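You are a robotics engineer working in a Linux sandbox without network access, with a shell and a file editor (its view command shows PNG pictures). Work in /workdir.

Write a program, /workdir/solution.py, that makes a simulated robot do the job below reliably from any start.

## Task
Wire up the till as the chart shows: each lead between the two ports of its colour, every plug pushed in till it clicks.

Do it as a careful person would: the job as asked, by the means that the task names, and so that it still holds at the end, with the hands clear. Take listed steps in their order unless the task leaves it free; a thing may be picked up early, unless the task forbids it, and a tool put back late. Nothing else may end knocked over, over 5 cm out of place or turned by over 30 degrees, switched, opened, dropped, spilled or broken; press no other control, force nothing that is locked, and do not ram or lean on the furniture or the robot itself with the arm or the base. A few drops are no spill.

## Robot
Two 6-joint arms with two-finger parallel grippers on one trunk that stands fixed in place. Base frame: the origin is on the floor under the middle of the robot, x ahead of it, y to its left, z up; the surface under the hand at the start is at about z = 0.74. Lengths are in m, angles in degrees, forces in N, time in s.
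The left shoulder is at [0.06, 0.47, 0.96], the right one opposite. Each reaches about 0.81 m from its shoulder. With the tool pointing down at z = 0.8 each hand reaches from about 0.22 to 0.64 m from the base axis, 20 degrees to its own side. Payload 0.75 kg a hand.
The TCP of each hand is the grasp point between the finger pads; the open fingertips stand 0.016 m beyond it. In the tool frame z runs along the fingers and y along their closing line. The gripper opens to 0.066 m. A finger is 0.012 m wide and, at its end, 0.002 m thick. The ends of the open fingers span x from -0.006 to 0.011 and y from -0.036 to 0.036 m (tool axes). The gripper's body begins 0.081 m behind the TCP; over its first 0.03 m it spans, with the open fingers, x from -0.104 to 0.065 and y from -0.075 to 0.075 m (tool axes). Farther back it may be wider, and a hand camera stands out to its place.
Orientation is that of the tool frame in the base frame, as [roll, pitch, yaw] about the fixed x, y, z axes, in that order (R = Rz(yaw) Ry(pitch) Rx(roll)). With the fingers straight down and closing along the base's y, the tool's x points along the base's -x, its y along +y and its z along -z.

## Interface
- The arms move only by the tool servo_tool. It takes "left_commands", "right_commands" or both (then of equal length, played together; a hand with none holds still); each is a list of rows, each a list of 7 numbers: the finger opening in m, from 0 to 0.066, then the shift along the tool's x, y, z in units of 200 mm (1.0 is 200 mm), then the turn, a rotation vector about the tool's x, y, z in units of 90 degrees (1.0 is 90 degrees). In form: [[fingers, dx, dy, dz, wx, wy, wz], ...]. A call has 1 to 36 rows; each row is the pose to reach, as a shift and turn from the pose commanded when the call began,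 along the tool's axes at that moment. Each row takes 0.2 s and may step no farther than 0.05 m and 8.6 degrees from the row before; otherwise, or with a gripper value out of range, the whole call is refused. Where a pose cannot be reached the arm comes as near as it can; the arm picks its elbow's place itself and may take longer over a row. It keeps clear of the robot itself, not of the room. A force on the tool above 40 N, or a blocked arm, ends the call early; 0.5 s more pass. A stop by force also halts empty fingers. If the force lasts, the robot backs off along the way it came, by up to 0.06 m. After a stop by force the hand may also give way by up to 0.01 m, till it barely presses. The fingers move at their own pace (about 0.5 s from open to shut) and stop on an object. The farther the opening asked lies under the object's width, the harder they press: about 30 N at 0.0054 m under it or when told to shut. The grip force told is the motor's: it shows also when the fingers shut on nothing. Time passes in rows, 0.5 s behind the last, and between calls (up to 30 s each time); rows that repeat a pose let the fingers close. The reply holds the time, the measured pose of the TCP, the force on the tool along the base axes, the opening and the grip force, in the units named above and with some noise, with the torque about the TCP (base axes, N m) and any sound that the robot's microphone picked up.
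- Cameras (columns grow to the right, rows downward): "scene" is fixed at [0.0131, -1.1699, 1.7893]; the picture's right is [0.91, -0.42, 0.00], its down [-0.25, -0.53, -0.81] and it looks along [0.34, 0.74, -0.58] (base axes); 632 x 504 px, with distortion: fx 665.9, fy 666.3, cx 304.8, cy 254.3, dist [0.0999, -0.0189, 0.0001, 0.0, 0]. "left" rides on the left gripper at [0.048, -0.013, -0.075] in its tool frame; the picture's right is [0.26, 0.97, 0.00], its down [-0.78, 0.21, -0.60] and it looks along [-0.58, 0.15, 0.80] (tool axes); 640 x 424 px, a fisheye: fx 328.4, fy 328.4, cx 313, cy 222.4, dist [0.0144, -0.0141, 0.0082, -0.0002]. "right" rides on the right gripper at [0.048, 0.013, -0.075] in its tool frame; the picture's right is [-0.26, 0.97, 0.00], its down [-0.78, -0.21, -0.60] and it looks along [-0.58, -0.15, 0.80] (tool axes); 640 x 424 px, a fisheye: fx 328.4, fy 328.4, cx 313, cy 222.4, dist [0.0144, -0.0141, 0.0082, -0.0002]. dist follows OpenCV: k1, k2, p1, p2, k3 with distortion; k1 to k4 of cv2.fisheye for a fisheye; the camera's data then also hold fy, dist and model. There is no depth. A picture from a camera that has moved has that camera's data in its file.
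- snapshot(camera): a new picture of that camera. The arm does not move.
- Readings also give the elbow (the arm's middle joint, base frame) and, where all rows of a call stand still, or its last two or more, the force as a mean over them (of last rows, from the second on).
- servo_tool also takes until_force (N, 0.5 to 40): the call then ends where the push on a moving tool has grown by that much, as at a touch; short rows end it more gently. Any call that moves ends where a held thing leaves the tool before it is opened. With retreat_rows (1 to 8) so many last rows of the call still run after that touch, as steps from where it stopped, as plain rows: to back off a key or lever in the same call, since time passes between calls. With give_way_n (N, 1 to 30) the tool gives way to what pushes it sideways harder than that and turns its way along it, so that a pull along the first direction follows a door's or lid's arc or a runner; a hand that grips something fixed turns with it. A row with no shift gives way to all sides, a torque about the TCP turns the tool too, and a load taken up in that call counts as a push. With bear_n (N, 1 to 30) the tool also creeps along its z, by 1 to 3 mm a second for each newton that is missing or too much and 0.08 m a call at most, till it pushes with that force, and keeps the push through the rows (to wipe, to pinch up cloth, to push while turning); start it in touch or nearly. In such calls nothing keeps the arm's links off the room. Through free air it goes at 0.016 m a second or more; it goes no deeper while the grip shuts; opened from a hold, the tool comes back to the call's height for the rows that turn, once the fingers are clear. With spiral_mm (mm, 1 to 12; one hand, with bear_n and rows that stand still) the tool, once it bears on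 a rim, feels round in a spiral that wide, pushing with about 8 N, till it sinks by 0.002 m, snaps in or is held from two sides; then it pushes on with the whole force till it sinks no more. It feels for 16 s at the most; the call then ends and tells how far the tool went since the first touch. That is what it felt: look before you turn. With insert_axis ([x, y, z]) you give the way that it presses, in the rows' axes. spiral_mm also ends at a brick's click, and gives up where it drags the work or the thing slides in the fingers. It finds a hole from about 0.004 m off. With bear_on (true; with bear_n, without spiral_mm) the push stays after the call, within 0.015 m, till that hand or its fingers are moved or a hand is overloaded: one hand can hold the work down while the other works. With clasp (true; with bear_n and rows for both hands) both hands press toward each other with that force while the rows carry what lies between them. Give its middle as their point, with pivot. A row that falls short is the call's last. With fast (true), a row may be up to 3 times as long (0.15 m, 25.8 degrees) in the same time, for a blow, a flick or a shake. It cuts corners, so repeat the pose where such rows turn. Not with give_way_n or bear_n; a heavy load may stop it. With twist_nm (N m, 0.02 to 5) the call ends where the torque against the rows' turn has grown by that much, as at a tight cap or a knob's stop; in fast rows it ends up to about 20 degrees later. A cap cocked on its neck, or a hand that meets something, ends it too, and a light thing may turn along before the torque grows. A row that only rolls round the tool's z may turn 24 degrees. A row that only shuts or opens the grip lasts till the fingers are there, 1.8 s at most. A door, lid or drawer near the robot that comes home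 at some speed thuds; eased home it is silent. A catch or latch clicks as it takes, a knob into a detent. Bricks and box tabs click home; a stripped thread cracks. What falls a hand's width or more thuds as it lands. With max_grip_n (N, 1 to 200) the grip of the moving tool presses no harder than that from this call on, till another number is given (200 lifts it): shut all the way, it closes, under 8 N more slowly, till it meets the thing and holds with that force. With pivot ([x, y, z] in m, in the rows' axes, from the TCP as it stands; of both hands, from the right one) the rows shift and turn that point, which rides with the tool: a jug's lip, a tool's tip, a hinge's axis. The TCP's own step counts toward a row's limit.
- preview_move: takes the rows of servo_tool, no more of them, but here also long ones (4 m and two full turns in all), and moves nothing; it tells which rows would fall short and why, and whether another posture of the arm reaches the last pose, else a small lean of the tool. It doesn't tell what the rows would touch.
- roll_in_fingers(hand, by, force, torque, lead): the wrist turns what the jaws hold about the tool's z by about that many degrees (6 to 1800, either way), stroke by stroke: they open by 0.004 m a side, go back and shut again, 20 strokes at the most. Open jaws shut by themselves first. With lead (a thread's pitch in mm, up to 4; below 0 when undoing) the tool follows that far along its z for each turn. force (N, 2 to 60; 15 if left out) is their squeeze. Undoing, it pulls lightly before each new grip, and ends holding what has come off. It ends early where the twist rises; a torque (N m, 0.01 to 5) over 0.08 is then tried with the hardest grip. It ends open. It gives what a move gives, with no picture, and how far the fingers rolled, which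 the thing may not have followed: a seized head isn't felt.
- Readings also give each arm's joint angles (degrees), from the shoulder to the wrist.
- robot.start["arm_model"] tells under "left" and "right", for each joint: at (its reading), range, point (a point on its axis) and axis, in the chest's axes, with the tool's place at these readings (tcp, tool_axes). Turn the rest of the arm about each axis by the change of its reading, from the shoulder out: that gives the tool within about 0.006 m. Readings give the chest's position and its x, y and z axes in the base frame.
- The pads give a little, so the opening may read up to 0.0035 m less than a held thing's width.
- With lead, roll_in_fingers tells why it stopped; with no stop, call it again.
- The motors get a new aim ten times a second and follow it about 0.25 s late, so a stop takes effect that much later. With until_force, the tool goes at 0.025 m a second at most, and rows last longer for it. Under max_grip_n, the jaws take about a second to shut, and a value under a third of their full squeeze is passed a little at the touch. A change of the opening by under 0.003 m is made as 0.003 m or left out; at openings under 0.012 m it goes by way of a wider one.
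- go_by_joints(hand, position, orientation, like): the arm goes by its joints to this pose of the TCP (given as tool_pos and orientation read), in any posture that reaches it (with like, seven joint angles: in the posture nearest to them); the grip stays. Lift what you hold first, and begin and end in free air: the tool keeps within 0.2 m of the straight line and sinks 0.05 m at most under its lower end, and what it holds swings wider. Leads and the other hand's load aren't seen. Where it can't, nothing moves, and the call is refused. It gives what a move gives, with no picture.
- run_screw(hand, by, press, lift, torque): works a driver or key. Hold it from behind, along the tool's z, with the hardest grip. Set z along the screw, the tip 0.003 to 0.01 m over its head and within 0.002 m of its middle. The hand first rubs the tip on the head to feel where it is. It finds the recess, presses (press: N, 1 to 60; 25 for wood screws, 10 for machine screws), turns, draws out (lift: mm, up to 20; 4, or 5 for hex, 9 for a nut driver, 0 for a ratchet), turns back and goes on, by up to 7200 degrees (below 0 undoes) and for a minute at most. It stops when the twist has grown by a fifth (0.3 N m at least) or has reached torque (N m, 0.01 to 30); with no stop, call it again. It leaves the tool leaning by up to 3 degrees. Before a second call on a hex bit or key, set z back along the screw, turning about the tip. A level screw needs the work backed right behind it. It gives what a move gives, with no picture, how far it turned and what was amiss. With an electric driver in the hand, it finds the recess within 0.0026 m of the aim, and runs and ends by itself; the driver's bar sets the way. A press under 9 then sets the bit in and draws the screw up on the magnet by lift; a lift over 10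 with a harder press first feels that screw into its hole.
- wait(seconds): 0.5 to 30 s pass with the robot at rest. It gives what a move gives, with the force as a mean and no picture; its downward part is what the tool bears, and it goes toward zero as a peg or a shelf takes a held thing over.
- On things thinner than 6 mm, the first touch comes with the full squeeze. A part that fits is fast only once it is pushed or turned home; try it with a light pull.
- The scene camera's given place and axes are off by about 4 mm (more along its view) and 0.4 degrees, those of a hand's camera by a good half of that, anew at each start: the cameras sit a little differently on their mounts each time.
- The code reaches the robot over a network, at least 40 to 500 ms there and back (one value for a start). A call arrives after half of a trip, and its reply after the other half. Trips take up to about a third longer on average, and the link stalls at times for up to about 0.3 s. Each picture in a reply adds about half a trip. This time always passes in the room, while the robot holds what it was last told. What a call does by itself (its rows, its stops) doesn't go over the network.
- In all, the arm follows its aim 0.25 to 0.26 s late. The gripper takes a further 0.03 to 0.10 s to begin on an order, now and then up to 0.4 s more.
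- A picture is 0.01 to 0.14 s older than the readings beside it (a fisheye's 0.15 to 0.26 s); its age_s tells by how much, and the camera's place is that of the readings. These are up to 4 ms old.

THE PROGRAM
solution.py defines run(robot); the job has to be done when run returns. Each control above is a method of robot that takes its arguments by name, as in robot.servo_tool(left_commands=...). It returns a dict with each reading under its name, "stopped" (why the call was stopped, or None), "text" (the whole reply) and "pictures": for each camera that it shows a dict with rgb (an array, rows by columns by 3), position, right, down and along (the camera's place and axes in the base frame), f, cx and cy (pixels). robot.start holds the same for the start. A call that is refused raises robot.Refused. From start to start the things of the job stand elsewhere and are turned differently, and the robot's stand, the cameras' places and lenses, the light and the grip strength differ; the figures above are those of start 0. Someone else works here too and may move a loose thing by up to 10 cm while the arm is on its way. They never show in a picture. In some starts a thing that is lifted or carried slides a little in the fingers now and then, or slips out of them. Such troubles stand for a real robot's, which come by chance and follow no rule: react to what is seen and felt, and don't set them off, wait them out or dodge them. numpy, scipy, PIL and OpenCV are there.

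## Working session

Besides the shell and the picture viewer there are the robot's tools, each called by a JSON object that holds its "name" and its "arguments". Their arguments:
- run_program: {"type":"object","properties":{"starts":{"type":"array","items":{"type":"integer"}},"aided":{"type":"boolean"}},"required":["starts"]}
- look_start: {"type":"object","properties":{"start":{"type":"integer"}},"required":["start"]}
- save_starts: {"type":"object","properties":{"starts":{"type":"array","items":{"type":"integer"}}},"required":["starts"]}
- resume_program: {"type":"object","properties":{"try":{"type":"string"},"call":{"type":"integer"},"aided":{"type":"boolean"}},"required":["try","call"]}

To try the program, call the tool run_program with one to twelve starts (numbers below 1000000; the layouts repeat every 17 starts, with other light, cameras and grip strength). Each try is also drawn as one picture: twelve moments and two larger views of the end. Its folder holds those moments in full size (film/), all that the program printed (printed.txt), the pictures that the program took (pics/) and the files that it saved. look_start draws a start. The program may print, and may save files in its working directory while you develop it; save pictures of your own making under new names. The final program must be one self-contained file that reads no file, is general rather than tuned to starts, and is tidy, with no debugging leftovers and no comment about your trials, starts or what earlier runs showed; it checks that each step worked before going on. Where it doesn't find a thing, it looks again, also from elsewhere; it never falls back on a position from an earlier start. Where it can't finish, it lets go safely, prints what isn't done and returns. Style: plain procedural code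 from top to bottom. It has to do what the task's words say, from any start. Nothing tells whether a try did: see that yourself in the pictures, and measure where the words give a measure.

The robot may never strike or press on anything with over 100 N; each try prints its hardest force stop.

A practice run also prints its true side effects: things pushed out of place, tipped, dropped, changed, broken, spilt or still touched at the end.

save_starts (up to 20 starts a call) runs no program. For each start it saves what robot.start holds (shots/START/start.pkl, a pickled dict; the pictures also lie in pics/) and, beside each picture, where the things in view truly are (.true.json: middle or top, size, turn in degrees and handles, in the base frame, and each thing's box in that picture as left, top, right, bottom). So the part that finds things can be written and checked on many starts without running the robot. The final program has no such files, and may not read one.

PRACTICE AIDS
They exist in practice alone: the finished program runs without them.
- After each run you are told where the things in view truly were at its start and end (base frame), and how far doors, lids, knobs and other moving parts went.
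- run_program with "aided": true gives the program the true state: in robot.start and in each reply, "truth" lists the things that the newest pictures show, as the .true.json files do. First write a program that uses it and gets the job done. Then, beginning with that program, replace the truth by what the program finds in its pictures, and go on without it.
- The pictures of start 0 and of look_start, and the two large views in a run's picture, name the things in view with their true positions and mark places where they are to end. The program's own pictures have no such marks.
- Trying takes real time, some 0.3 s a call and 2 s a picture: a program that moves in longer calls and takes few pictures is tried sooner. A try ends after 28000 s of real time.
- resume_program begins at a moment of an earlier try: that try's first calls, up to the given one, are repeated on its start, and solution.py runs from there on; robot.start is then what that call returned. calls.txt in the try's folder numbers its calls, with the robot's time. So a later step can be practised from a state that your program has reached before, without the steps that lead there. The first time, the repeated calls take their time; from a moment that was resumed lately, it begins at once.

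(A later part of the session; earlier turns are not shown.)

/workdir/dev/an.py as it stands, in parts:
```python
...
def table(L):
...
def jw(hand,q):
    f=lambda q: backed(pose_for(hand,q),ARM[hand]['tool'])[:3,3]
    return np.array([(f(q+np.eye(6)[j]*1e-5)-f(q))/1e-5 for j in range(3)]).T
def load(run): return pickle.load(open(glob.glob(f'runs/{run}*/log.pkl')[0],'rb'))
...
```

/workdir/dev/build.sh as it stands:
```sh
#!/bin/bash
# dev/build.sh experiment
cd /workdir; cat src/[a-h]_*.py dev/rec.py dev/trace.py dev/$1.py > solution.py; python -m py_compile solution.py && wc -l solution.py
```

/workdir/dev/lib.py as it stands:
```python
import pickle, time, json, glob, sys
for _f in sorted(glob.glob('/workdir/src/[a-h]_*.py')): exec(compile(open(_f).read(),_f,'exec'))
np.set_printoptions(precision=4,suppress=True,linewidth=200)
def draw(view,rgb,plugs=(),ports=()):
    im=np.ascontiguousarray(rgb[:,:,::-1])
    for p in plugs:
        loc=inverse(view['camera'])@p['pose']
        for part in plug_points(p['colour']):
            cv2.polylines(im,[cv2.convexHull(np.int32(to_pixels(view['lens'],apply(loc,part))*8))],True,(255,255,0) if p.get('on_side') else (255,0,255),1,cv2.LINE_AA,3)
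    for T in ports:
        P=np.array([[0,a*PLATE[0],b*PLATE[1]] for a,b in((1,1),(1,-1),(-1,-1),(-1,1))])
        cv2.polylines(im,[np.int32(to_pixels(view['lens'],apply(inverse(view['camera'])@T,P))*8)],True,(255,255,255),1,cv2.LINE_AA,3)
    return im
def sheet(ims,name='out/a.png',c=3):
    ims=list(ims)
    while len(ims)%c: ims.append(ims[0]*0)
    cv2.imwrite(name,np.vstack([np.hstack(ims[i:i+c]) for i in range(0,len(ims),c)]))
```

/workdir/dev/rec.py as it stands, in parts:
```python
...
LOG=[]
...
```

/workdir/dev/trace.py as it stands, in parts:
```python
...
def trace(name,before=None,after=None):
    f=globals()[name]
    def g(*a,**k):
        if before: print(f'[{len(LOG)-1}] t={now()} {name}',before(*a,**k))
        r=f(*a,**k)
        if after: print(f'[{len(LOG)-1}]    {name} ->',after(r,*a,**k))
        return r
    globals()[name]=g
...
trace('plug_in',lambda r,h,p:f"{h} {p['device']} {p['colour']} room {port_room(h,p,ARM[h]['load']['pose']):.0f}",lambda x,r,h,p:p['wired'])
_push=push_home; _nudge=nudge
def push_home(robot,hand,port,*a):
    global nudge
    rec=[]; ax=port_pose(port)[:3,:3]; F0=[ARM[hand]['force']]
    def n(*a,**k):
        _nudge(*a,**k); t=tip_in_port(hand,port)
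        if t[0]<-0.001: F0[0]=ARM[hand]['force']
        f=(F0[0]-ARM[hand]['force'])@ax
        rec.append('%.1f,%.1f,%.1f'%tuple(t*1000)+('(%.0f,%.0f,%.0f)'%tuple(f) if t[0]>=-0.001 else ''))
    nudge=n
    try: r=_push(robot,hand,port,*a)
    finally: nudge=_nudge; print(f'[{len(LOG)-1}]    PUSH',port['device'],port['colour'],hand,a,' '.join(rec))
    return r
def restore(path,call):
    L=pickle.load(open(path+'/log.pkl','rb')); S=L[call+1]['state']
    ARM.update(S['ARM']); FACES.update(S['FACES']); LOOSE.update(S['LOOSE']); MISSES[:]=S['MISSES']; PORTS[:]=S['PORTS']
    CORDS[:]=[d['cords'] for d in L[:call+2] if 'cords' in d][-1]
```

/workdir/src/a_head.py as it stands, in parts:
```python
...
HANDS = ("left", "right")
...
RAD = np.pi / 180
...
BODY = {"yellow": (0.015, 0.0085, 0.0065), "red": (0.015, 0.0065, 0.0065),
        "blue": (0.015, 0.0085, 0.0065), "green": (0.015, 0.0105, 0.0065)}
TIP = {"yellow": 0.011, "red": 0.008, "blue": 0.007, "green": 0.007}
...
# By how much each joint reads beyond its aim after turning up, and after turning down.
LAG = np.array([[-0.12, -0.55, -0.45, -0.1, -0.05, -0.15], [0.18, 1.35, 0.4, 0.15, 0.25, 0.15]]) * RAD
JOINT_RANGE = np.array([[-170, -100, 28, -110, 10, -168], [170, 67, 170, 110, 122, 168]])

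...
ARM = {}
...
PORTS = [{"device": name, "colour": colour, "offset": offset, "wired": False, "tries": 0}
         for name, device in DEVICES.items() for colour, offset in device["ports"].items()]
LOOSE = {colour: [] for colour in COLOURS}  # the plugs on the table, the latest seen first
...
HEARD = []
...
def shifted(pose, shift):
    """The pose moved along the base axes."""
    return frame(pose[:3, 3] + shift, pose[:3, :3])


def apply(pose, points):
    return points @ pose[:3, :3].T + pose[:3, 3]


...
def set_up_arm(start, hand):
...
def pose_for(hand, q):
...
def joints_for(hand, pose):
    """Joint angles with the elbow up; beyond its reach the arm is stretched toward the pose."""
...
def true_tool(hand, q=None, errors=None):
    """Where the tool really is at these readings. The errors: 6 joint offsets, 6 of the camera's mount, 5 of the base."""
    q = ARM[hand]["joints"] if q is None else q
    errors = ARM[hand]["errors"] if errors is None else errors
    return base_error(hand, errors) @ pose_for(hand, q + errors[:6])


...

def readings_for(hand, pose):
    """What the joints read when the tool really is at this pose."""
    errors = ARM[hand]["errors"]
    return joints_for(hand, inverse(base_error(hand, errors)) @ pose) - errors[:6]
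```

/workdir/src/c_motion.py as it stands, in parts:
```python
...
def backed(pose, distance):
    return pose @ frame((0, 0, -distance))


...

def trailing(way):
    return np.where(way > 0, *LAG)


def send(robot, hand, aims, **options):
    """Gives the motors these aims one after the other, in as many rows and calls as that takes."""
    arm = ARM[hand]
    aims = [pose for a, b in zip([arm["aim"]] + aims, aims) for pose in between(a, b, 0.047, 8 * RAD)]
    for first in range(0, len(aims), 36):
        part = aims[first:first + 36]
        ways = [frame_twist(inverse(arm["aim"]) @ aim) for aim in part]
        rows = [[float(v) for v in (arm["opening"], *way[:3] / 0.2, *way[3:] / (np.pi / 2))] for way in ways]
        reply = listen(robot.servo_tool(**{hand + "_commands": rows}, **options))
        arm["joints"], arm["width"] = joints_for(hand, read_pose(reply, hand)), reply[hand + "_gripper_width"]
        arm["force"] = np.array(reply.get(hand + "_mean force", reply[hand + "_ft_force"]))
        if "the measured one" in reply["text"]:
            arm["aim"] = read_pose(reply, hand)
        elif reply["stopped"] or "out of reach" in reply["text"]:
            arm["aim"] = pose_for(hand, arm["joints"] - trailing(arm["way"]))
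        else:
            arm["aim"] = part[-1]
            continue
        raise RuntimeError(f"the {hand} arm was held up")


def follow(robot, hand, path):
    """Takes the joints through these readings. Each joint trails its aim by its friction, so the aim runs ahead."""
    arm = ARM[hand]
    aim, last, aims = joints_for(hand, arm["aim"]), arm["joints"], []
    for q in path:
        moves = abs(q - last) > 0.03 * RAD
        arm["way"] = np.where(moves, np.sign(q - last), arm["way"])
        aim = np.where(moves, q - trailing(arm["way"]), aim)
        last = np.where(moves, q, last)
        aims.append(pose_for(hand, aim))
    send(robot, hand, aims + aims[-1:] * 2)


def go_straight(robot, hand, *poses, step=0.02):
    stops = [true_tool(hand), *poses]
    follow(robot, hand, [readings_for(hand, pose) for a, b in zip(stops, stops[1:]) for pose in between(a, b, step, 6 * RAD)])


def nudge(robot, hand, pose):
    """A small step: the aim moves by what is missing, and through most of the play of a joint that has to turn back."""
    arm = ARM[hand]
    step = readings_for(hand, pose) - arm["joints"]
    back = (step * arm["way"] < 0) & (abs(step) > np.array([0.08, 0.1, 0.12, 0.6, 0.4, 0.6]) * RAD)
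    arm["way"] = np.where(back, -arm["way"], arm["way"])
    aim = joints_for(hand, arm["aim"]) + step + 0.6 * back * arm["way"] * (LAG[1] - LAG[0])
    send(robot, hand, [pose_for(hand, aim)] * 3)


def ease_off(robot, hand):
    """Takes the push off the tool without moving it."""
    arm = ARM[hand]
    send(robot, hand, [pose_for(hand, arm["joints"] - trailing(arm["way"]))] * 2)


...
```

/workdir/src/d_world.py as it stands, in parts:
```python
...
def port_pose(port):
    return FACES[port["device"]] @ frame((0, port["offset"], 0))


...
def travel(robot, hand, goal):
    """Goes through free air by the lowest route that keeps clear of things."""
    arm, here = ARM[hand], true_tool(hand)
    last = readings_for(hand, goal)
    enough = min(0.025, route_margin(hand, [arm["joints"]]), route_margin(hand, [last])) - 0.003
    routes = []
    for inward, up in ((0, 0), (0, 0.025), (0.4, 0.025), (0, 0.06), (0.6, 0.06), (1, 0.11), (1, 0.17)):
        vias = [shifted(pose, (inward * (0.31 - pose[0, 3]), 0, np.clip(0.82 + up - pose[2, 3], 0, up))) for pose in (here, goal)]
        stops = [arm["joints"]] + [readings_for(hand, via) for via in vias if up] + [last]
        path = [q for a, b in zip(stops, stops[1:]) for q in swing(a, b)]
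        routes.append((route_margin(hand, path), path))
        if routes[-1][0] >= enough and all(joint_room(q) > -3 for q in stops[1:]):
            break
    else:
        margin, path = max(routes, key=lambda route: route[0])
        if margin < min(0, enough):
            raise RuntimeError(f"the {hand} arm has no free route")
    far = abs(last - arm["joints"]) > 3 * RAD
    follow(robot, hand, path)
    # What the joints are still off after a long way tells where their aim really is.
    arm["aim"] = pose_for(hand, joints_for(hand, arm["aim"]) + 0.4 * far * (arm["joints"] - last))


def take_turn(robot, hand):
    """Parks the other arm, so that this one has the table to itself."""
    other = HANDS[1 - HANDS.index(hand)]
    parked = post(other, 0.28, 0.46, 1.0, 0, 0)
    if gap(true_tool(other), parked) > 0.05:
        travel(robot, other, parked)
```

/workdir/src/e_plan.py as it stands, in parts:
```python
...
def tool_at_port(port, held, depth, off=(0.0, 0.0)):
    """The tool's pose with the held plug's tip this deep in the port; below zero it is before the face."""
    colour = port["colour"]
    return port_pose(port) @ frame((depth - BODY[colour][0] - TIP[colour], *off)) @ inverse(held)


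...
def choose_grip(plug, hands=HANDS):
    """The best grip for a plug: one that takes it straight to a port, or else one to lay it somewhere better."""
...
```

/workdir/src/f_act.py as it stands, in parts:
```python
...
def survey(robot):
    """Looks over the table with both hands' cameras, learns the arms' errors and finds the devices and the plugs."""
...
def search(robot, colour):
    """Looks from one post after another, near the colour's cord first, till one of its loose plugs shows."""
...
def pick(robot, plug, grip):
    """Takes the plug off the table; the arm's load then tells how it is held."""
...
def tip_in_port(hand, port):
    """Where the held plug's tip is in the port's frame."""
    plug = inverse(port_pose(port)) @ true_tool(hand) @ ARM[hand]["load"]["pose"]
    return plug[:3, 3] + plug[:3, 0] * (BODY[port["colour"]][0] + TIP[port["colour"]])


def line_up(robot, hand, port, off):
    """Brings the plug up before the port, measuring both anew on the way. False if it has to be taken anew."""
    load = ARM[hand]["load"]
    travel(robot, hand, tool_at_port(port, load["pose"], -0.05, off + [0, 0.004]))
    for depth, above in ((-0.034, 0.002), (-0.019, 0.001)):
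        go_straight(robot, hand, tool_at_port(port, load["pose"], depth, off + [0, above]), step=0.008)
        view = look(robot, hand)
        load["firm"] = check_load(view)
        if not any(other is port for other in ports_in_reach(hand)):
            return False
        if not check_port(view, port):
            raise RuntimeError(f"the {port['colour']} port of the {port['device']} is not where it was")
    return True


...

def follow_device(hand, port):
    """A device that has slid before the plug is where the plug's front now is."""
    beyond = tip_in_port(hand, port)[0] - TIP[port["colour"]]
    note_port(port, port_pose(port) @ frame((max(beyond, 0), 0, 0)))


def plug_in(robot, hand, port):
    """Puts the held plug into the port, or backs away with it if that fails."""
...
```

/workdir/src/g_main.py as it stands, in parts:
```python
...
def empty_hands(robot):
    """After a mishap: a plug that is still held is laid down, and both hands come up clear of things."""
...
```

View /workdir/out/a.png

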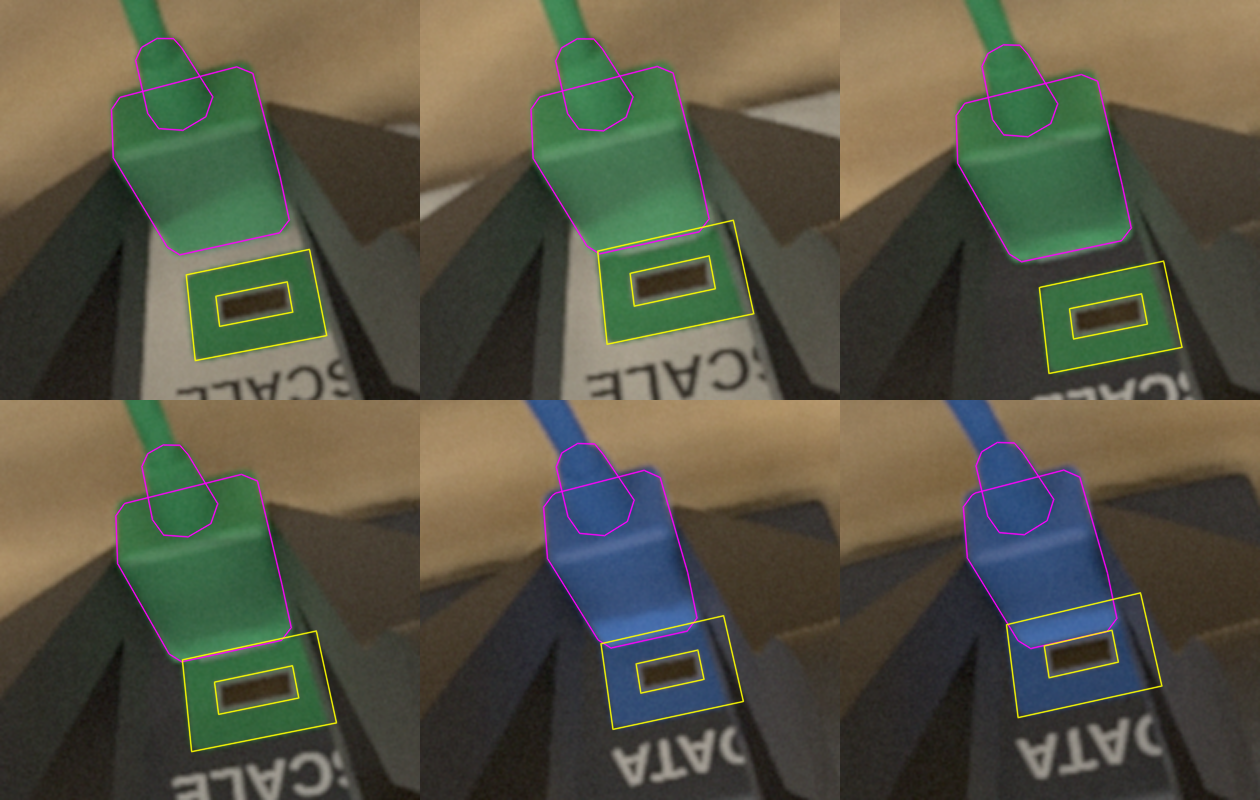

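```bash
cd /workdir && cat > dev/t24.py <<'E'
exec(open('dev/an.py').read())
L=pickle.load(open('out/l12.pkl','rb')); R=table(L)
np.set_printoptions(precision=2,suppress=True,linewidth=220,formatter={'float':lambda x:'%5.2f'%x})
for h in HANDS:
  S=[r for r in R if r['h']==h and r['n']>=4 and r['mv'][1]>0.8*RAD and r['mv'][2]<-0.8*RAD]
  for r in S[:14]+S[14::6]:
    print(r['i'],h[0],'q2 %5.1f'%(r['q'][1]/RAD),np.sign(r['mv'][0]),'dq',r['dq']/RAD,'dq2',r['dq2']/RAD,'u',-jw(h,r['q']).T@r['W'][:3])
E
python dev/t24.py; sed -n 1,12p runs/012_start0/calls.txt; python - <<'E'
import pickle
L=pickle.load(open('/workdir/out/l12.pkl','rb'))
print(L[59]['text'])
E
```

```text
15 l q2  32.5 1.0 dq [ 0.15  0.08  0.11  0.17 -0.31  0.17] dq2 [ 0.08  0.38 -0.30  0.34 -0.07  0.14] u [ 0.06  1.26 -1.79]
19 l q2  47.7 -1.0 dq [-0.16 -0.34  0.80  0.12 -0.62  0.27] dq2 [-0.20 -0.31  0.94  0.29 -0.74  0.25] u [-0.31  1.66 -1.09]
25 l q2  -1.0 -1.0 dq [-0.16  0.71 -0.71 -0.20  0.30 -0.04] dq2 [-0.15  0.77 -0.69 -0.13  0.28  0.04] u [-0.25  0.77 -2.12]
27 l q2  34.5 -1.0 dq [ 0.00  0.45 -0.08  0.24 -0.52 -0.36] dq2 [-0.03  0.49 -0.16  0.15 -0.45 -0.24] u [ 0.06  1.60 -1.69]
29 l q2  41.7 1.0 dq [ 0.10  0.51 -0.37 -0.00 -0.37 -0.23] dq2 [ 0.07  0.52 -0.32 -0.04 -0.40 -0.19] u [ 0.16  1.73 -1.59]
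37 l q2  30.8 -1.0 dq [-0.15  0.66 -0.57 -0.38  0.30  0.20] dq2 [-0.16  0.56 -0.41 -0.50  0.16  0.27] u [-0.25  1.24 -2.06]
39 l q2  32.6 -1.0 dq [-0.08  0.60 -0.34 -0.32 -0.08  0.35] dq2 [-0.09  0.50 -0.17 -0.42 -0.22  0.42] u [-0.19  1.30 -1.94]
67 l q2  37.5 1.0 dq [ 0.04  0.51 -0.22  0.51 -0.47 -0.02] dq2 [-0.03  0.42 -0.11  0.43 -0.59  0.00] u [ 0.29  1.75 -1.59]
69 l q2  40.7 1.0 dq [ 0.06  0.49 -0.18  0.34 -0.63 -0.20] dq2 [-0.00  0.40 -0.08  0.26 -0.74 -0.18] u [ 0.26  1.71 -1.67]
75 l q2  21.4 -1.0 dq [-0.30  0.63 -0.42 -0.43 -0.07  0.21] dq2 [-0.39  0.63 -0.35 -0.70 -0.18  0.34] u [-0.16  1.12 -2.03]
77 l q2  23.5 -1.0 dq [-0.24  0.73 -0.63 -0.66  0.12  0.51] dq2 [-0.33  0.73 -0.57 -0.90  0.02  0.61] u [-0.33  1.15 -1.98]
106 l q2  30.3 1.0 dq [25.13  2.65 -5.51 -2.45  1.18 24.04] dq2 [ 0.00  0.00  0.00  0.00  0.00  0.00] u [-0.13  1.43  1.51]
112 l q2  19.7 1.0 dq [-0.09  0.42 -0.68  0.59  0.23 -0.72] dq2 [-0.09  0.72 -0.87  0.72  0.44 -0.69] u [ 0.27  1.16 -1.95]
118 l q2  30.9 1.0 dq [ 0.02  0.13 -0.46  0.38 -0.42 -0.07] dq2 [-0.05  0.58 -0.98  0.93 -0.09 -0.40] u [-0.07  1.68 -1.51]
122 l q2  11.5 1.0 dq [ 0.02  0.31 -0.61  0.32  0.32  0.17] dq2 [-0.09  0.89 -0.98  0.75  0.66  0.06] u [ 0.12  1.10 -1.90]
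544 l q2  22.5 1.0 dq [ 0.08  0.02 -0.39 -0.01 -0.32 -0.05] dq2 [ 0.12  0.63 -0.43 -0.01 -0.07  0.28] u [ 0.30  1.58 -1.56]
588 l q2  33.8 -1.0 dq [-0.02  0.35  0.00 -0.57 -0.38  0.35] dq2 [-0.03  0.44 -0.12  0.01 -0.28  0.10] u [-0.15  1.25 -1.85]
690 l q2  30.9 1.0 dq [ 0.24  0.20 -0.45 -0.10 -0.29  0.53] dq2 [ 0.12  0.55 -0.75  0.55 -0.09  0.11] u [ 0.12  1.80 -1.47]
736 l q2  30.8 1.0 dq [ 0.21  0.28 -0.66  0.10 -0.24  0.34] dq2 [ 0.10  0.57 -0.90  0.74 -0.04 -0.04] u [ 0.01  1.74 -1.51]
776 l q2  35.8 -1.0 dq [-0.13  0.26 -0.30 -0.26 -0.61  0.11] dq2 [-0.11  0.60 -0.34  0.80 -0.33 -0.69] u [-0.01  1.93 -1.48]
803 l q2  32.9 -1.0 dq [-0.26  0.46 -0.48  0.34 -0.13 -0.51] dq2 [-0.25  0.64 -0.42  0.81 -0.07 -0.67] u [-0.09  1.16 -2.02]
835 l q2  31.9 -1.0 dq [-0.25  0.66 -0.42  0.19 -0.30 -0.29] dq2 [-0.17  0.65 -0.29  0.89 -0.40 -0.70] u [-0.27  1.97 -1.18]
860 l q2  -0.2 1.0 dq [ 0.03  0.53 -0.52  0.24  0.19 -0.44] dq2 [-0.10  1.03 -0.75  0.44  0.58 -0.59] u [ 0.16  1.01 -1.99]
1100 l q2  27.2 1.0 dq [ 0.07  0.10  0.07 -1.32 -0.62  1.04] dq2 [-0.03  0.50 -0.11  0.39 -0.63 -0.18] u [ 0.09  1.59 -1.48]
1132 l q2  30.8 -1.0 dq [-0.11  0.42 -0.72 -0.16  0.71 -0.23] dq2 [-0.22  0.72 -0.62  0.70  0.62 -0.76] u [-0.00  1.21 -1.94]
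1173 l q2  11.6 1.0 dq [ 0.13  0.16 -0.19  0.40 -0.36  0.19] dq2 [-0.09  0.62 -0.51  0.74  0.24  0.18] u [ 0.14  1.61 -1.53]
1230 l q2  19.7 1.0 dq [ 0.25  0.44 -0.34  0.04 -0.28  0.50] dq2 [-0.02  0.76 -0.64  0.53  0.34  0.20] u [ 0.18  1.23 -1.94]
1272 l q2  34.9 -1.0 dq [-0.25  0.32 -0.42  0.04 -0.27 -0.01] dq2 [-0.25  0.54 -0.50  1.69 -0.04 -1.33] u [ 0.00  1.77 -1.51]
1314 l q2   0.7 -1.0 dq [-0.19  0.46 -0.65 -0.34  0.39 -0.12] dq2 [-0.30  1.02 -0.84  0.18  0.75 -0.30] u [-0.14  0.80 -2.07]
1356 l q2  18.3 1.0 dq [ 0.17  0.42 -0.67 -0.22 -0.24  0.07] dq2 [-0.03  0.59 -0.58  0.81 -0.22 -0.94] u [ 0.05  1.49 -1.63]
1383 l q2  35.5 -1.0 dq [-0.14  0.51 -0.22 -0.61 -0.40  0.51] dq2 [-0.19  0.48 -0.14  0.54 -0.45 -0.50] u [-0.31  1.94 -1.34]
1412 l q2  11.2 1.0 dq [ 0.27  0.57 -0.73  0.01 -0.13  0.30] dq2 [-0.03  0.98 -1.03  0.44  0.56  0.14] u [ 0.36  1.56 -1.58]
1453 l q2  36.4 -1.0 dq [-0.11  0.32 -0.43 -0.19 -0.09  0.09] dq2 [-0.28  0.53 -0.38  0.90  0.04 -0.75] u [-0.24  1.69 -1.11]
1484 l q2  28.7 1.0 dq [ 0.12  0.62 -0.38  0.21 -0.23 -0.20] dq2 [-0.03  0.51 -0.29  0.84 -0.09 -0.69] u [ 0.43  1.40 -1.76]
1512 l q2  36.0 -1.0 dq [-0.12  0.57 -0.37 -0.24 -0.30  0.03] dq2 [-0.26  0.51 -0.29  0.74 -0.25 -0.74] u [-0.22  1.79 -1.60]
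6 r q2  47.2 -1.0 dq [-0.15  0.20  0.59  0.12 -0.36  0.28] dq2 [-0.15  0.28  0.53  0.19 -0.41  0.19] u [-0.05  1.83 -0.78]
12 r q2  -0.9 -1.0 dq [-0.27  0.59 -0.21 -0.00  0.16 -0.14] dq2 [-0.09  0.90 -0.47 -0.09  0.30  0.07] u [-0.21  1.16 -1.67]
127 r q2  48.1 1.0 dq [ 0.35 -0.29  0.40 -0.19 -0.47  0.39] dq2 [ 0.41  0.42  0.01 -0.22 -0.17  0.37] u [-0.13  1.49 -0.98]
137 r q2  32.4 1.0 dq [ 0.02  0.46 -0.78  0.10  0.49  0.02] dq2 [ 0.30  0.66 -0.43  0.05  0.43  0.03] u [ 0.22  1.26 -1.67]
143 r q2  10.7 -1.0 dq [-0.06  0.60 -0.19 -0.07 -0.01 -0.02] dq2 [ 0.18  0.59 -0.16 -0.22  0.01  0.04] u [-0.16  1.27 -1.71]
147 r q2   0.3 -1.0 dq [-0.29  0.49 -0.31 -0.06  0.13 -0.01] dq2 [ 0.05  0.65 -0.33 -0.37  0.24  0.06] u [-0.17  1.06 -1.77]
169 r q2  38.9 1.0 dq [ 0.08 -0.03 -0.42  0.16 -0.35 -0.18] dq2 [ 0.24  0.46 -0.13 -0.30 -0.30 -0.08] u [ 0.22  1.98 -1.21]
171 r q2  45.3 1.0 dq [ 0.16 -0.02  0.10  0.42 -1.00  0.28] dq2 [ 0.28  0.23  0.46  0.02 -1.03  0.33] u [ 0.22  2.00 -1.16]
182 r q2  29.5 -1.0 dq [-0.26  0.29 -0.02 -0.29 -0.59  0.21] dq2 [-0.19  0.45  0.13 -0.94 -0.56  0.34] u [-0.42  1.76 -1.28]
203 r q2  29.6 -1.0 dq [-0.09  0.55 -0.41 -0.28  0.27  0.31] dq2 [-0.03  0.68 -0.25 -0.94  0.29  0.69] u [-0.16  1.25 -1.75]
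218 r q2  28.2 -1.0 dq [-0.08  0.50 -0.38 -0.46 -0.06 -0.15] dq2 [-0.01  0.65 -0.22 -1.11 -0.03  0.23] u [-0.35  1.82 -1.27]
220 r q2  29.5 -1.0 dq [-0.14  0.52 -0.51  0.02  0.59 -0.21] dq2 [-0.07  0.65 -0.36 -0.63  0.61  0.16] u [-0.06  1.23 -1.82]
233 r q2  28.5 -1.0 dq [-0.23  0.39 -0.05 -0.36 -0.29 -0.19] dq2 [-0.17  0.54  0.12 -1.02 -0.27  0.19] u [-0.14  1.21 -1.77]
278 r q2  30.6 -1.0 dq [-0.13  0.28 -0.10 -0.02  0.03  0.09] dq2 [-0.04  0.43  0.15 -0.41 -0.07  0.37] u [-0.09  1.14 -1.62]
287 r q2  32.3 1.0 dq [ 0.10  0.51 -0.35  0.06  0.04 -0.57] dq2 [ 0.19  0.56  0.01 -0.66 -0.03 -0.12] u [ 0.17  1.78 -0.45]
326 r q2  34.9 -1.0 dq [-0.24  0.81 -0.78  0.52  0.20 -0.69] dq2 [-0.17  0.65 -0.40 -0.25  0.21 -0.06] u [-0.18  1.38 -1.75]
379 r q2  28.9 -1.0 dq [-0.21  0.82 -0.35 -0.31  0.04  0.10] dq2 [-0.13  0.74 -0.33 -0.99  0.09  0.41] u [-0.16  1.27 -1.79]
484 r q2  40.5 1.0 dq [ 0.20  0.60 -0.22  0.80 -0.24 -0.41] dq2 [ 0.28  0.63 -0.01  0.41 -0.54 -0.28] u [ 0.31  1.90 -1.26]
703 r q2  30.4 1.0 dq [ 0.10  0.15  0.08 -0.09 -0.73  0.03] dq2 [ 0.23  0.30  0.28  0.03 -0.80 -0.15] u [-0.03  1.89 -1.25]
761 r q2  10.6 -1.0 dq [-0.24  0.71 -0.40  0.12  0.14 -0.31] dq2 [-0.06  0.47 -0.12  0.06  0.14 -0.19] u [-0.22  1.17 -1.41]
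893 r q2  17.9 1.0 dq [ 0.04  0.48 -0.26  1.29 -0.24 -1.27] dq2 [ 0.06  0.78 -0.10  0.73 -0.30 -1.09] u [ 0.35  1.81 -1.13]
917 r q2  52.4 -1.0 dq [-0.08  0.62 -0.03 -0.37 -0.01  0.22] dq2 [ 0.02  0.11  0.51 -0.48 -0.40  0.30] u [-0.01  1.83 -1.40]
986 r q2  42.5 -1.0 dq [-0.19  1.27 -0.65  0.92  0.00 -0.90] dq2 [-0.18  1.21 -0.84  1.17  0.00 -1.23] u [-0.14  1.88 -1.24]
1028 r q2  43.2 -1.0 dq [-0.17  1.04 -0.21  0.30 -0.21 -0.29] dq2 [-0.11  1.05 -0.34  0.93 -0.10 -0.75] u [-0.17  2.23 -0.94]
1083 r q2  29.7 1.0 dq [ 0.04  0.85 -0.27  0.24 -0.06 -0.11] dq2 [ 0.02  1.13 -0.77  0.65  0.39 -0.38] u [ 0.25  1.77 -1.52]
1178 r q2  48.1 1.0 dq [ 0.30 -0.27  0.33 -0.09 -0.24  0.44] dq2 [ 0.16  1.55 -1.51  0.35  0.98  0.33] u [ 0.01  1.44 -1.06]
1259 r q2  10.7 -1.0 dq [-0.25  0.63 -0.21  0.36  0.03 -0.14] dq2 [-0.12  1.29 -0.72  0.45  0.55  0.19] u [-0.40  1.20 -1.82]
1417 r q2  48.4 1.0 dq [ 0.04 -0.58  0.35  0.27 -0.38  0.10] dq2 [-0.07  1.29 -1.17  0.55  0.79  0.02] u [ 0.01  1.50 -0.96]
1 4.7 s servo_tool
2 6.7 s servo_tool
3 7.2 s snapshot
4 10.4 s servo_tool
5 10.9 s snapshot
6 15.0 s servo_tool
7 15.5 s snapshot
8 22.5 s servo_tool
9 23.1 s snapshot
10 28.5 s servo_tool
11 29.1 s snapshot
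12 32.5 s servo_tool
time_s: 151.0
left_tool_pos: [0.4765, 0.1981, 0.7958]
left_orientation: [176.3, 9.6, 176.2]
left_ft_force: [-20.5, 8.7, 2.8]
left_mean force: [-21.26, 9.11, 2.83]
left_ft_torque: [-0.01, -0.02, -0.02]
left_gripper_width: 0.016
left_gripper_force: 29.5
left_joint angles: [36.4, 37.2, 0.0, 87.4, -10.8, 49.8, 39.5]
left_elbow: [0.2437, 0.3341, 1.163]
right_tool_pos: [0.2763, -0.4606, 1.0018]
right_orientation: [179.4, 0.6, 179.8]
right_ft_force: [0.0, 0.4, 0.2]
right_mean force: [0.39, 0.34, -0.19]
right_ft_torque: [0.02, 0.0, -0.01]
right_gripper_width: 0.0661
right_gripper_force: 0.0
right_joint angles: [1.9, -26.5, 0.0, 126.8, 0.6, 79.2, 2.0]
right_elbow: [-0.021, -0.473, 1.2549]
left joints allow a turn about the tool's z of: [210.0, -130.0]
chest position: [-0.0002, 0.0001, 0.96]
chest axes: [[1.0, 0.0, 0.0002], [0.0, 1.0, 0.0], [-0.0002, 0.0, 1.0]]
heard: snap
```

```bash
cd /workdir && cat > dev/t25.py <<'E'
exec(open('dev/an.py').read())
L=pickle.load(open('out/l12.pkl','rb')); R=table(L)
np.set_printoptions(precision=2,suppress=True,linewidth=220,formatter={'float':lambda x:'%5.2f'%x})
# width of the friction band against reach, from consecutive calls with a reversal
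for h in HANDS:
  S=[r for r in R if r['h']==h]
  for j in range(6):
    X=[]
    for a,b in zip(S,S[1:]):
        if a['mv'][j]*b['mv'][j]<0 and min(abs(a['mv'][j]),abs(b['mv'][j]))>0.7*RAD and b['n']<14 and a['n']<14 and 'measured one' not in L[a['i']]['text']+L[b['i']]['text']:
            w=backed(b['T'],0.2)[:3,3]-ARM[h]['shoulder']; s=np.sign(b['mv'][j])
            du=(-jw(h,b['q']).T@b['W'][:3]+jw(h,a['q']).T@a['W'][:3])[min(j,2)]
            X.append((np.hypot(*w[:2]),s*(b['dq2'][j]-a['dq2'][j])/RAD,s*du))
    X=np.array(X); o=np.argsort(X[:,0]); parts=np.array_split(X[o],4)
    print(h,j,len(X),' | '.join(f"r {np.median(p[:,0]):.2f} dq {np.median(p[:,1]):.2f}+-{np.median(abs(p[:,1]-np.median(p[:,1]))):.2f} du {np.median(p[:,2]):.2f}" for p in parts))
E
python dev/t25.py
```

```text
left 0 30 r 0.36 dq 0.23+-0.11 du 0.51 | r 0.42 dq 0.28+-0.04 du 0.54 | r 0.44 dq 0.25+-0.06 du 0.41 | r 0.45 dq 0.31+-0.05 du 0.20
left 1 41 r 0.38 dq 1.85+-0.22 du 3.83 | r 0.42 dq 2.03+-0.03 du 4.17 | r 0.43 dq 2.10+-0.11 du 4.10 | r 0.46 dq 2.03+-0.13 du 4.41
left 2 31 r 0.36 dq 0.92+-0.10 du 3.40 | r 0.42 dq 0.74+-0.07 du 3.02 | r 0.43 dq 0.91+-0.27 du 2.98 | r 0.45 dq 0.82+-0.29 du 3.38
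left 3 50 r 0.35 dq 0.17+-0.21 du -0.44 | r 0.43 dq 0.15+-0.18 du 0.07 | r 0.44 dq 0.02+-0.21 du -3.37 | r 0.48 dq -0.05+-0.36 du -0.21
left 4 51 r 0.37 dq 0.30+-0.16 du -0.42 | r 0.42 dq 0.27+-0.18 du -0.49 | r 0.44 dq 0.17+-0.22 du -3.32 | r 0.46 dq 0.37+-0.13 du -0.68
left 5 54 r 0.37 dq 0.10+-0.40 du 0.32 | r 0.43 dq -0.02+-0.33 du -0.18 | r 0.44 dq -0.01+-0.14 du 3.32 | r 0.48 dq 0.48+-0.20 du 0.08
right 0 19 r 0.40 dq 0.31+-0.12 du 0.43 | r 0.44 dq 0.26+-0.04 du 0.24 | r 0.46 dq 0.25+-0.02 du 0.62 | r 0.54 dq 0.30+-0.02 du 0.37
right 1 20 r 0.40 dq 2.22+-0.11 du 4.45 | r 0.44 dq 2.33+-0.06 du 4.35 | r 0.48 dq 2.34+-0.06 du 5.16 | r 0.53 dq 2.56+-0.12 du 5.20
right 2 23 r 0.22 dq 1.08+-0.07 du 3.38 | r 0.40 dq 0.67+-0.12 du 2.67 | r 0.44 dq 0.82+-0.12 du 2.83 | r 0.48 dq 0.89+-0.13 du 2.36
right 3 37 r 0.22 dq -0.31+-0.13 du -3.36 | r 0.43 dq 0.19+-0.24 du -2.40 | r 0.46 dq -0.17+-0.28 du -0.07 | r 0.54 dq 0.28+-0.19 du -0.18
right 4 18 r 0.22 dq 0.53+-0.09 du -3.40 | r 0.36 dq 0.40+-0.06 du -2.93 | r 0.44 dq 0.10+-0.11 du -0.91 | r 0.47 dq 0.47+-0.10 du -0.60
right 5 40 r 0.22 dq -0.26+-0.28 du 3.36 | r 0.42 dq 0.25+-0.20 du 1.49 | r 0.45 dq 0.49+-0.34 du 0.28 | r 0.53 dq 0.43+-0.13 du 0.24
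```

```bash
cd /workdir && python - <<'E'
p='/workdir/src/a_head.py'; s=open(p).read()
s=s.replace('''LAG = np.array([[-0.12, -0.55, -0.45, -0.1, -0.05, -0.15], [0.18, 1.35, 0.4, 0.15, 0.25, 0.15]]) * RAD
''','''LAG = np.array([[-0.14, -0.55, -0.42, -0.04, -0.05, -0.1], [0.14, 1.55, 0.4, 0.04, 0.22, 0.1]]) * RAD
STIFFNESS = np.array([170, 200, 370, 75, 160, 20])  # N m per radian
''')
s=s.replace('''def readings_for(hand, pose):''','''def jacobian(hand, point):
    """How a point in the tool's frame moves with each joint."""
    q = ARM[hand]["joints"]
    return np.array([apply(true_tool(hand, q + d), point) - apply(true_tool(hand), point) for d in np.eye(6) * 1e-5]).T / 1e-5


def readings_for(hand, pose):''')
open(p,'w').write(s)
p='/workdir/src/c_motion.py'; s=open(p).read()
s=s.replace('''def trailing(way):
    return np.where(way > 0, *LAG)
''','''def trailing(arm, q):
    """By how much the joints read beyond their aims at this posture; the shoulder's share grows with the reach."""
    reach = arm["upper"] * np.sin(q[1] + arm["crank"]) + arm["fore"] * np.sin(q[1] + q[2])
    return np.where(arm["way"] > 0, *LAG) * [1, reach / 0.43, 1, 1, 1, 1]
''')
s=s.replace('arm["joints"] - trailing(arm["way"])','arm["joints"] - trailing(arm, arm["joints"])')
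old=s[s.index('def follow('):s.index('def go_straight(')]
new='''def follow(robot, hand, path):
    """Takes the joints through these readings. Each joint trails its aim by its friction, so the aim runs ahead."""
    arm = ARM[hand]
    aim, last, turned, aims = joints_for(hand, arm["aim"]), arm["joints"], arm["joints"], []
    for q in path:
        moves = abs(q - last) > 0.03 * RAD
        turned = np.where(moves & (np.sign(q - last) != arm["way"]), last, turned)
        arm["way"] = np.where(moves, np.sign(q - last), arm["way"])
        aim = np.where(moves, q - trailing(arm, q), aim)
        last = np.where(moves, q, last)
        aims.append(pose_for(hand, aim))
    send(robot, hand, aims + aims[-1:] * 2)
    # A joint that has just slid some way tells where its aim really is.
    slid = (arm["joints"] - turned) * arm["way"] > 0.3 * RAD
    arm["aim"] = pose_for(hand, np.where(slid, arm["joints"] - trailing(arm, arm["joints"]), aim))


'''
s=s.replace(old,new)
old=s[s.index('def nudge('):s.index('def ease_off(')]
new='''def step_aim(robot, hand, step):
    send(robot, hand, [pose_for(hand, joints_for(hand, ARM[hand]["aim"]) + step)] * 3)


def nudge(robot, hand, pose):
    """A small step: the aim moves by what is missing, and through most of the play of a joint that has to turn back."""
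    arm = ARM[hand]
    step = readings_for(hand, pose) - arm["joints"]
    back = (step * arm["way"] < 0) & (abs(step) > np.array([0.08, 0.1, 0.12, 0.6, 0.4, 0.6]) * RAD)
    arm["way"] = np.where(back, -arm["way"], arm["way"])
    step_aim(robot, hand, step + 0.7 * back * arm["way"] * (LAG[1] - LAG[0]))


'''
s=s.replace(old,new)
open(p,'w').write(s)
p='/workdir/src/d_world.py'; s=open(p).read()
old=s[s.index('    far = abs(last - arm["joints"])'):s.index('def take_turn(')]
s=s.replace(old,'''    follow(robot, hand, path)


''')
open(p,'w').write(s)

p='/workdir/src/f_act.py'; s=open(p).read()
old=s[s.index('def push_home('):s.index('def follow_device(')]
new='''def creep(robot, hand, port, shift, push=np.zeros(3)):
    """Moves the aim by a shift and by a change of the tip's push, both along the port's axes.
    The shoulder and the elbow have much play, so the shift never turns them back."""
    arm, axes = ARM[hand], port_pose(port)[:3, :3]
    step = readings_for(hand, shifted(true_tool(hand), axes @ shift)) - arm["joints"]
    back = step * arm["way"] < 0
    step[1:3] *= ~back[1:3]
    if back[0] and abs(step[0]) > 0.05 * RAD:
        arm["way"][0] *= -1
        step[0] += 0.6 * arm["way"][0] * (LAG[1, 0] - LAG[0, 0])
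    tip = apply(arm["load"]["pose"], np.array([BODY[port["colour"]][0] + TIP[port["colour"]], 0, 0]))
    step_aim(robot, hand, step + (axes @ push) @ jacobian(hand, tip) / STIFFNESS)


def push_home(robot, hand, port, off):
    """Creeps along the port's axis: by sight up to the port, and then so that the plug bears no load across it."""
    arm, axes = ARM[hand], port_pose(port)[:3, :3]
    free = [arm["force"]]
    HEARD.clear()
    while len(free) < 15 and (tip := tip_in_port(hand, port))[0] < -0.0025:
        creep(robot, hand, port, [np.clip(-0.4 * tip[0], 0.002, 0.004), *0.6 * (off - tip[1:])])
        free.append(arm["force"])
    free, touched = np.median(free[-4:], axis=0), False
    for _ in range(45):
        tip, push = tip_in_port(hand, port), (free - arm["force"]) @ axes
        if (push[0] > 8 and tip[0] < 0.004) or push[0] > 22 or tip[0] > TIP[port["colour"]] + 0.01:
            return False
        touched = touched or push[0] > 2 or tip[0] > 0.003
        if touched:
            creep(robot, hand, port, [0.0012, 0, 0], push * [0, -0.9, -0.9])
        else:
            creep(robot, hand, port, [0.0012, *0.4 * (off - tip[1:])])
        if any("snap" in sound for sound in HEARD):
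            return True
    return False


'''
s=s.replace(old,new)
s=s.replace('''tool_at_port(port, load["pose"], -0.05, off + [0, 0.004]))
    for depth, above in ((-0.034, 0.002), (-0.019, 0.001)):''','''tool_at_port(port, load["pose"], -0.062, off + [0, 0.008]))
    for depth, above in ((-0.042, 0.004), (-0.026, 0.002)):''')
open(p,'w').write(s)

p='/workdir/dev/trace.py'; s=open(p).read()
old=s[s.index('_push=push_home'):s.index('def restore(')]
new='''_push=push_home; _creep=creep
def push_home(robot,hand,port,*a):
    global creep
    rec=[]; ax=port_pose(port)[:3,:3]; F0=[ARM[hand]['force']]; near=[False]
    def n(*a,**k):
        _creep(*a,**k); t=tip_in_port(hand,port)
        if not near[0]: F0.append(ARM[hand]['force'])
        f=(np.median(F0[-4:],axis=0)-ARM[hand]['force'])@ax
        rec.append('%.1f,%.1f,%.1f'%tuple(t*1000)+('(%.0f,%.0f,%.0f)'%tuple(f+0.001) if near[0] else ''))
        near[0]|=t[0]>=-0.0025
    creep=n
    try: r=_push(robot,hand,port,*a)
    finally: creep=_creep; print(f'[{len(LOG)-1}]    PUSH',port['device'],port['colour'],hand,a[0]*1000,' '.join(rec).replace('-0,','0,').replace('-0)','0)'))
    return r
'''
s=s.replace(old,new)
open(p,'w').write(s)
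E
cat > dev/e7.py <<'E'
def main(robot):
    for hand in HANDS: set_up_arm(robot.start, hand)
    survey(robot)
    for colour,dev,hand in (('green','till','right'),('green','scale','right'),('red','printer','left'),('blue','till','right')):
        port=[p for p in PORTS if p['colour']==colour and p['device']==dev][0]
        try:
            if not LOOSE[colour]: search(robot,colour)
            plug,grip=min([(p,choose_grip(p,[hand])) for p in LOOSE[colour]],key=lambda c:c[1]['cost'])
            pick(robot,plug,grip); plug_in(robot,hand,port)
            empty_hands(robot)
        except RuntimeError as e:
            print('ERR',e); break
E
dev/build.sh e7
```

```text
1383 solution.py
```

{"name": "run_program", "arguments": {"starts": [0], "aided": true}}

```text
start 0: the program ran to its end; ended at 540 s after 279 calls; force stops 0; side effects: till red lead b is still touched; picture: runs/013_start0/film.png
truly, at the start (base frame, m): yellow lead middle [0.45, 0.235, 0.743]; yellow plug middle [0.405, 0.101, 0.746], turned 164.0 degrees; yellow plug middle [0.451, 0.087, 0.746], turned 164.0 degrees; red lead middle [0.376, 0.342, 0.743]; red plug middle [0.338, 0.202, 0.746], turned 174.0 degrees; red plug middle [0.386, 0.197, 0.746], turned 175.0 degrees; blue lead middle [0.28, -0.233, 0.743]; blue plug middle [0.259, -0.089, 0.746], turned -1.0 degrees; blue plug middle [0.307, -0.09, 0.746], turned -1.0 degrees; green lead middle [0.364, -0.125, 0.743]; green plug middle [0.276, -0.01, 0.746], turned 26.0 degrees; green plug middle [0.319, 0.011, 0.746], turned 26.0 degrees; receipt printer middle [0.582, 0.152, 0.807], turned -90.0 degrees; till computer middle [0.619, -0.083, 0.868], turned -90.0 degrees
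truly, at the end (base frame, m): yellow lead middle [0.45, 0.235, 0.743]; yellow plug middle [0.405, 0.101, 0.746], turned 164.0 degrees; yellow plug middle [0.451, 0.087, 0.746], turned 164.0 degrees; red lead middle [0.299, 0.208, 0.755]; red plug middle [0.364, 0.09, 0.746], turned -135.0 degrees; red plug middle [0.434, 0.151, 0.791], turned -91.0 degrees; blue lead middle [0.274, -0.233, 0.743]; blue plug middle [0.259, -0.089, 0.746], turned -1.0 degrees; blue plug middle [0.305, -0.091, 0.747], turned -4.0 degrees; green lead middle [0.334, -0.171, 0.743]; green plug middle [0.278, -0.013, 0.746], turned 28.0 degrees; green plug middle [0.383, -0.269, 0.746], turned -176.0 degrees; receipt printer middle [0.576, 0.158, 0.807], turned -92.0 degrees; till computer middle [0.619, -0.083, 0.868], turned -90.0 degrees; cash drawer middle [0.638, 0.382, 0.785], turned -91.0 degrees; counter scale middle [0.572, -0.367, 0.788], turned -115.0 degrees
 [ 507.6 -279.2  785.6] [  0.    0.  -25.3] tip [-25.4  -0.3  -0.1]
[222]    PUSH scale green right [ 0.  -1.2] -21.6,0.7,-0.6 -18.0,-0.4,-1.1 -13.3,0.6,-1.6 -9.4,0.5,-0.8 -5.8,-0.6,-1.3 -3.8,-0.0,-0.9 -2.6,-0.1,-1.7 -2.5,0.1,-1.6 -2.2,0.3,-1.4(5,2,-1) -2.2,0.2,-1.3(7,2,-2) -0.2,0.2,-1.3(6,0,0) 0.1,0.3,-1.4(7,0,-1) 0.2,0.3,-1.4(8,2,0)
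[224]    plug_in -> False
[226] t=438.4 lay_down [ 2.   0.4 11.9] tilt 14.8 side False firm True w 0.0198
[233]    lay_down -> ['yellow [409.   99.7 747.2] [   0.3   -1.2 -107.3]', 'red [341.1 199.6 747.6] [ -2.9   0.5 -95.1]', 'red [388.4 195.1 748.2] [ -1.3   0.6 -95. ]', 'blue [309.9 -91.9 746.8] [-1.4 -1.5 89.4]', 'blue SIDE [261.5 -92.6 748.1] [108.2   1.4  88.3]', 'green [ 386.  -272.8  745.7] [  7.    0.2 -85.6]', 'green [276.   -8.7 743.3] [  5.2  -2.2 116.7]']
[233] t=450.5 pick red [388.4 195.1 748.2] [ -1.3   0.6 -95. ] left t25 l0 a-4 s14 -> printer 0.0
[236]    sight -> red [390.6 194.2 746.7] [  0.6  -0.3 -95.5] rim 0.073 [([0.338, 0.202, 0.746], 174.0, 90), ([0.386, 0.197, 0.746], 175.0, 90)]
[238]    sight -> red [390.8 194.2 747.1] [  1.5  -0.6 -95.5] rim 0.071 [([0.338, 0.202, 0.746], 174.0, 90), ([0.386, 0.197, 0.746], 175.0, 90)]
[243]    check_load -> True [ 0.2  0.7 13.5] tilt 23.8 side False firm True w 0.0118
[243]    pick -> [ 0.2  0.7 13.5] tilt 23.8 side False firm True w 0.0118
[243] t=474.4 plug_in left printer red room 26
[247]    check_load -> True [-0.2  1.1 14.3] tilt 22.2 side False firm True w 0.0118
[247]    check_port -> True [494.3 149.5 786.1] [ 0.   0.  -0.3] tip [-38.9  -1.5   3.8]
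[249]    check_load -> True [-0.3  1.2 14.6] tilt 21.8 side False firm True w 0.0118
[249]    check_port -> True [494.2 149.4 786.6] [ 0.   0.  -0.6] tip [-26.6   0.8   1.2]
[274]    PUSH printer red left [0 0] -22.5,0.2,-0.5 -18.6,0.2,0.2 -14.7,0.2,0.2 -10.5,-0.4,0.2 -7.0,0.0,-0.7 -4.3,-0.3,0.2 -2.5,-0.2,-0.3 -0.0,-0.5,0.4 0.8,-0.3,0.2(0,0,0) 1.9,0.7,-0.5(0,0,0) 2.3,0.7,-0.6(2,-1,-1) 3.0,0.7,-0.4(4,-2,-1) 3.3,0.7,-0.3(4,0,0) 3.7,0.5,-0.5(6,-1,-1) 4.2,0.6,-0.5(6,1,-1) 4.8,0.6,-0.8(9,-2,-1) 5.2,0.5,-0.9(11,-3,-1) 5.7,0.7,-0.9(13,-1,0) 6.0,0.6,-0.9(15,-1,-2) 7.6,1.1,-0.7(14,0,0) 8.8,1.3,-0.7(15,-1,0) 9.8,1.9,-0.6(16,0,-1) 16.3,6.5,-0.9(10,1,2) 16.9,6.8,-0.9(7,3,0) 18.7,6.3,-0.8(10,-3,1)
[279]    check_load -> True [-0.8  1.4 15.7] tilt 25.1 side False firm True w 0.0118
[279]    check_port -> False [505.  149.3 786.6] [ 0.   0.  -0.6] tip [-42.    0.9   1.7]
ERR the red port of the printer is not where it was
```

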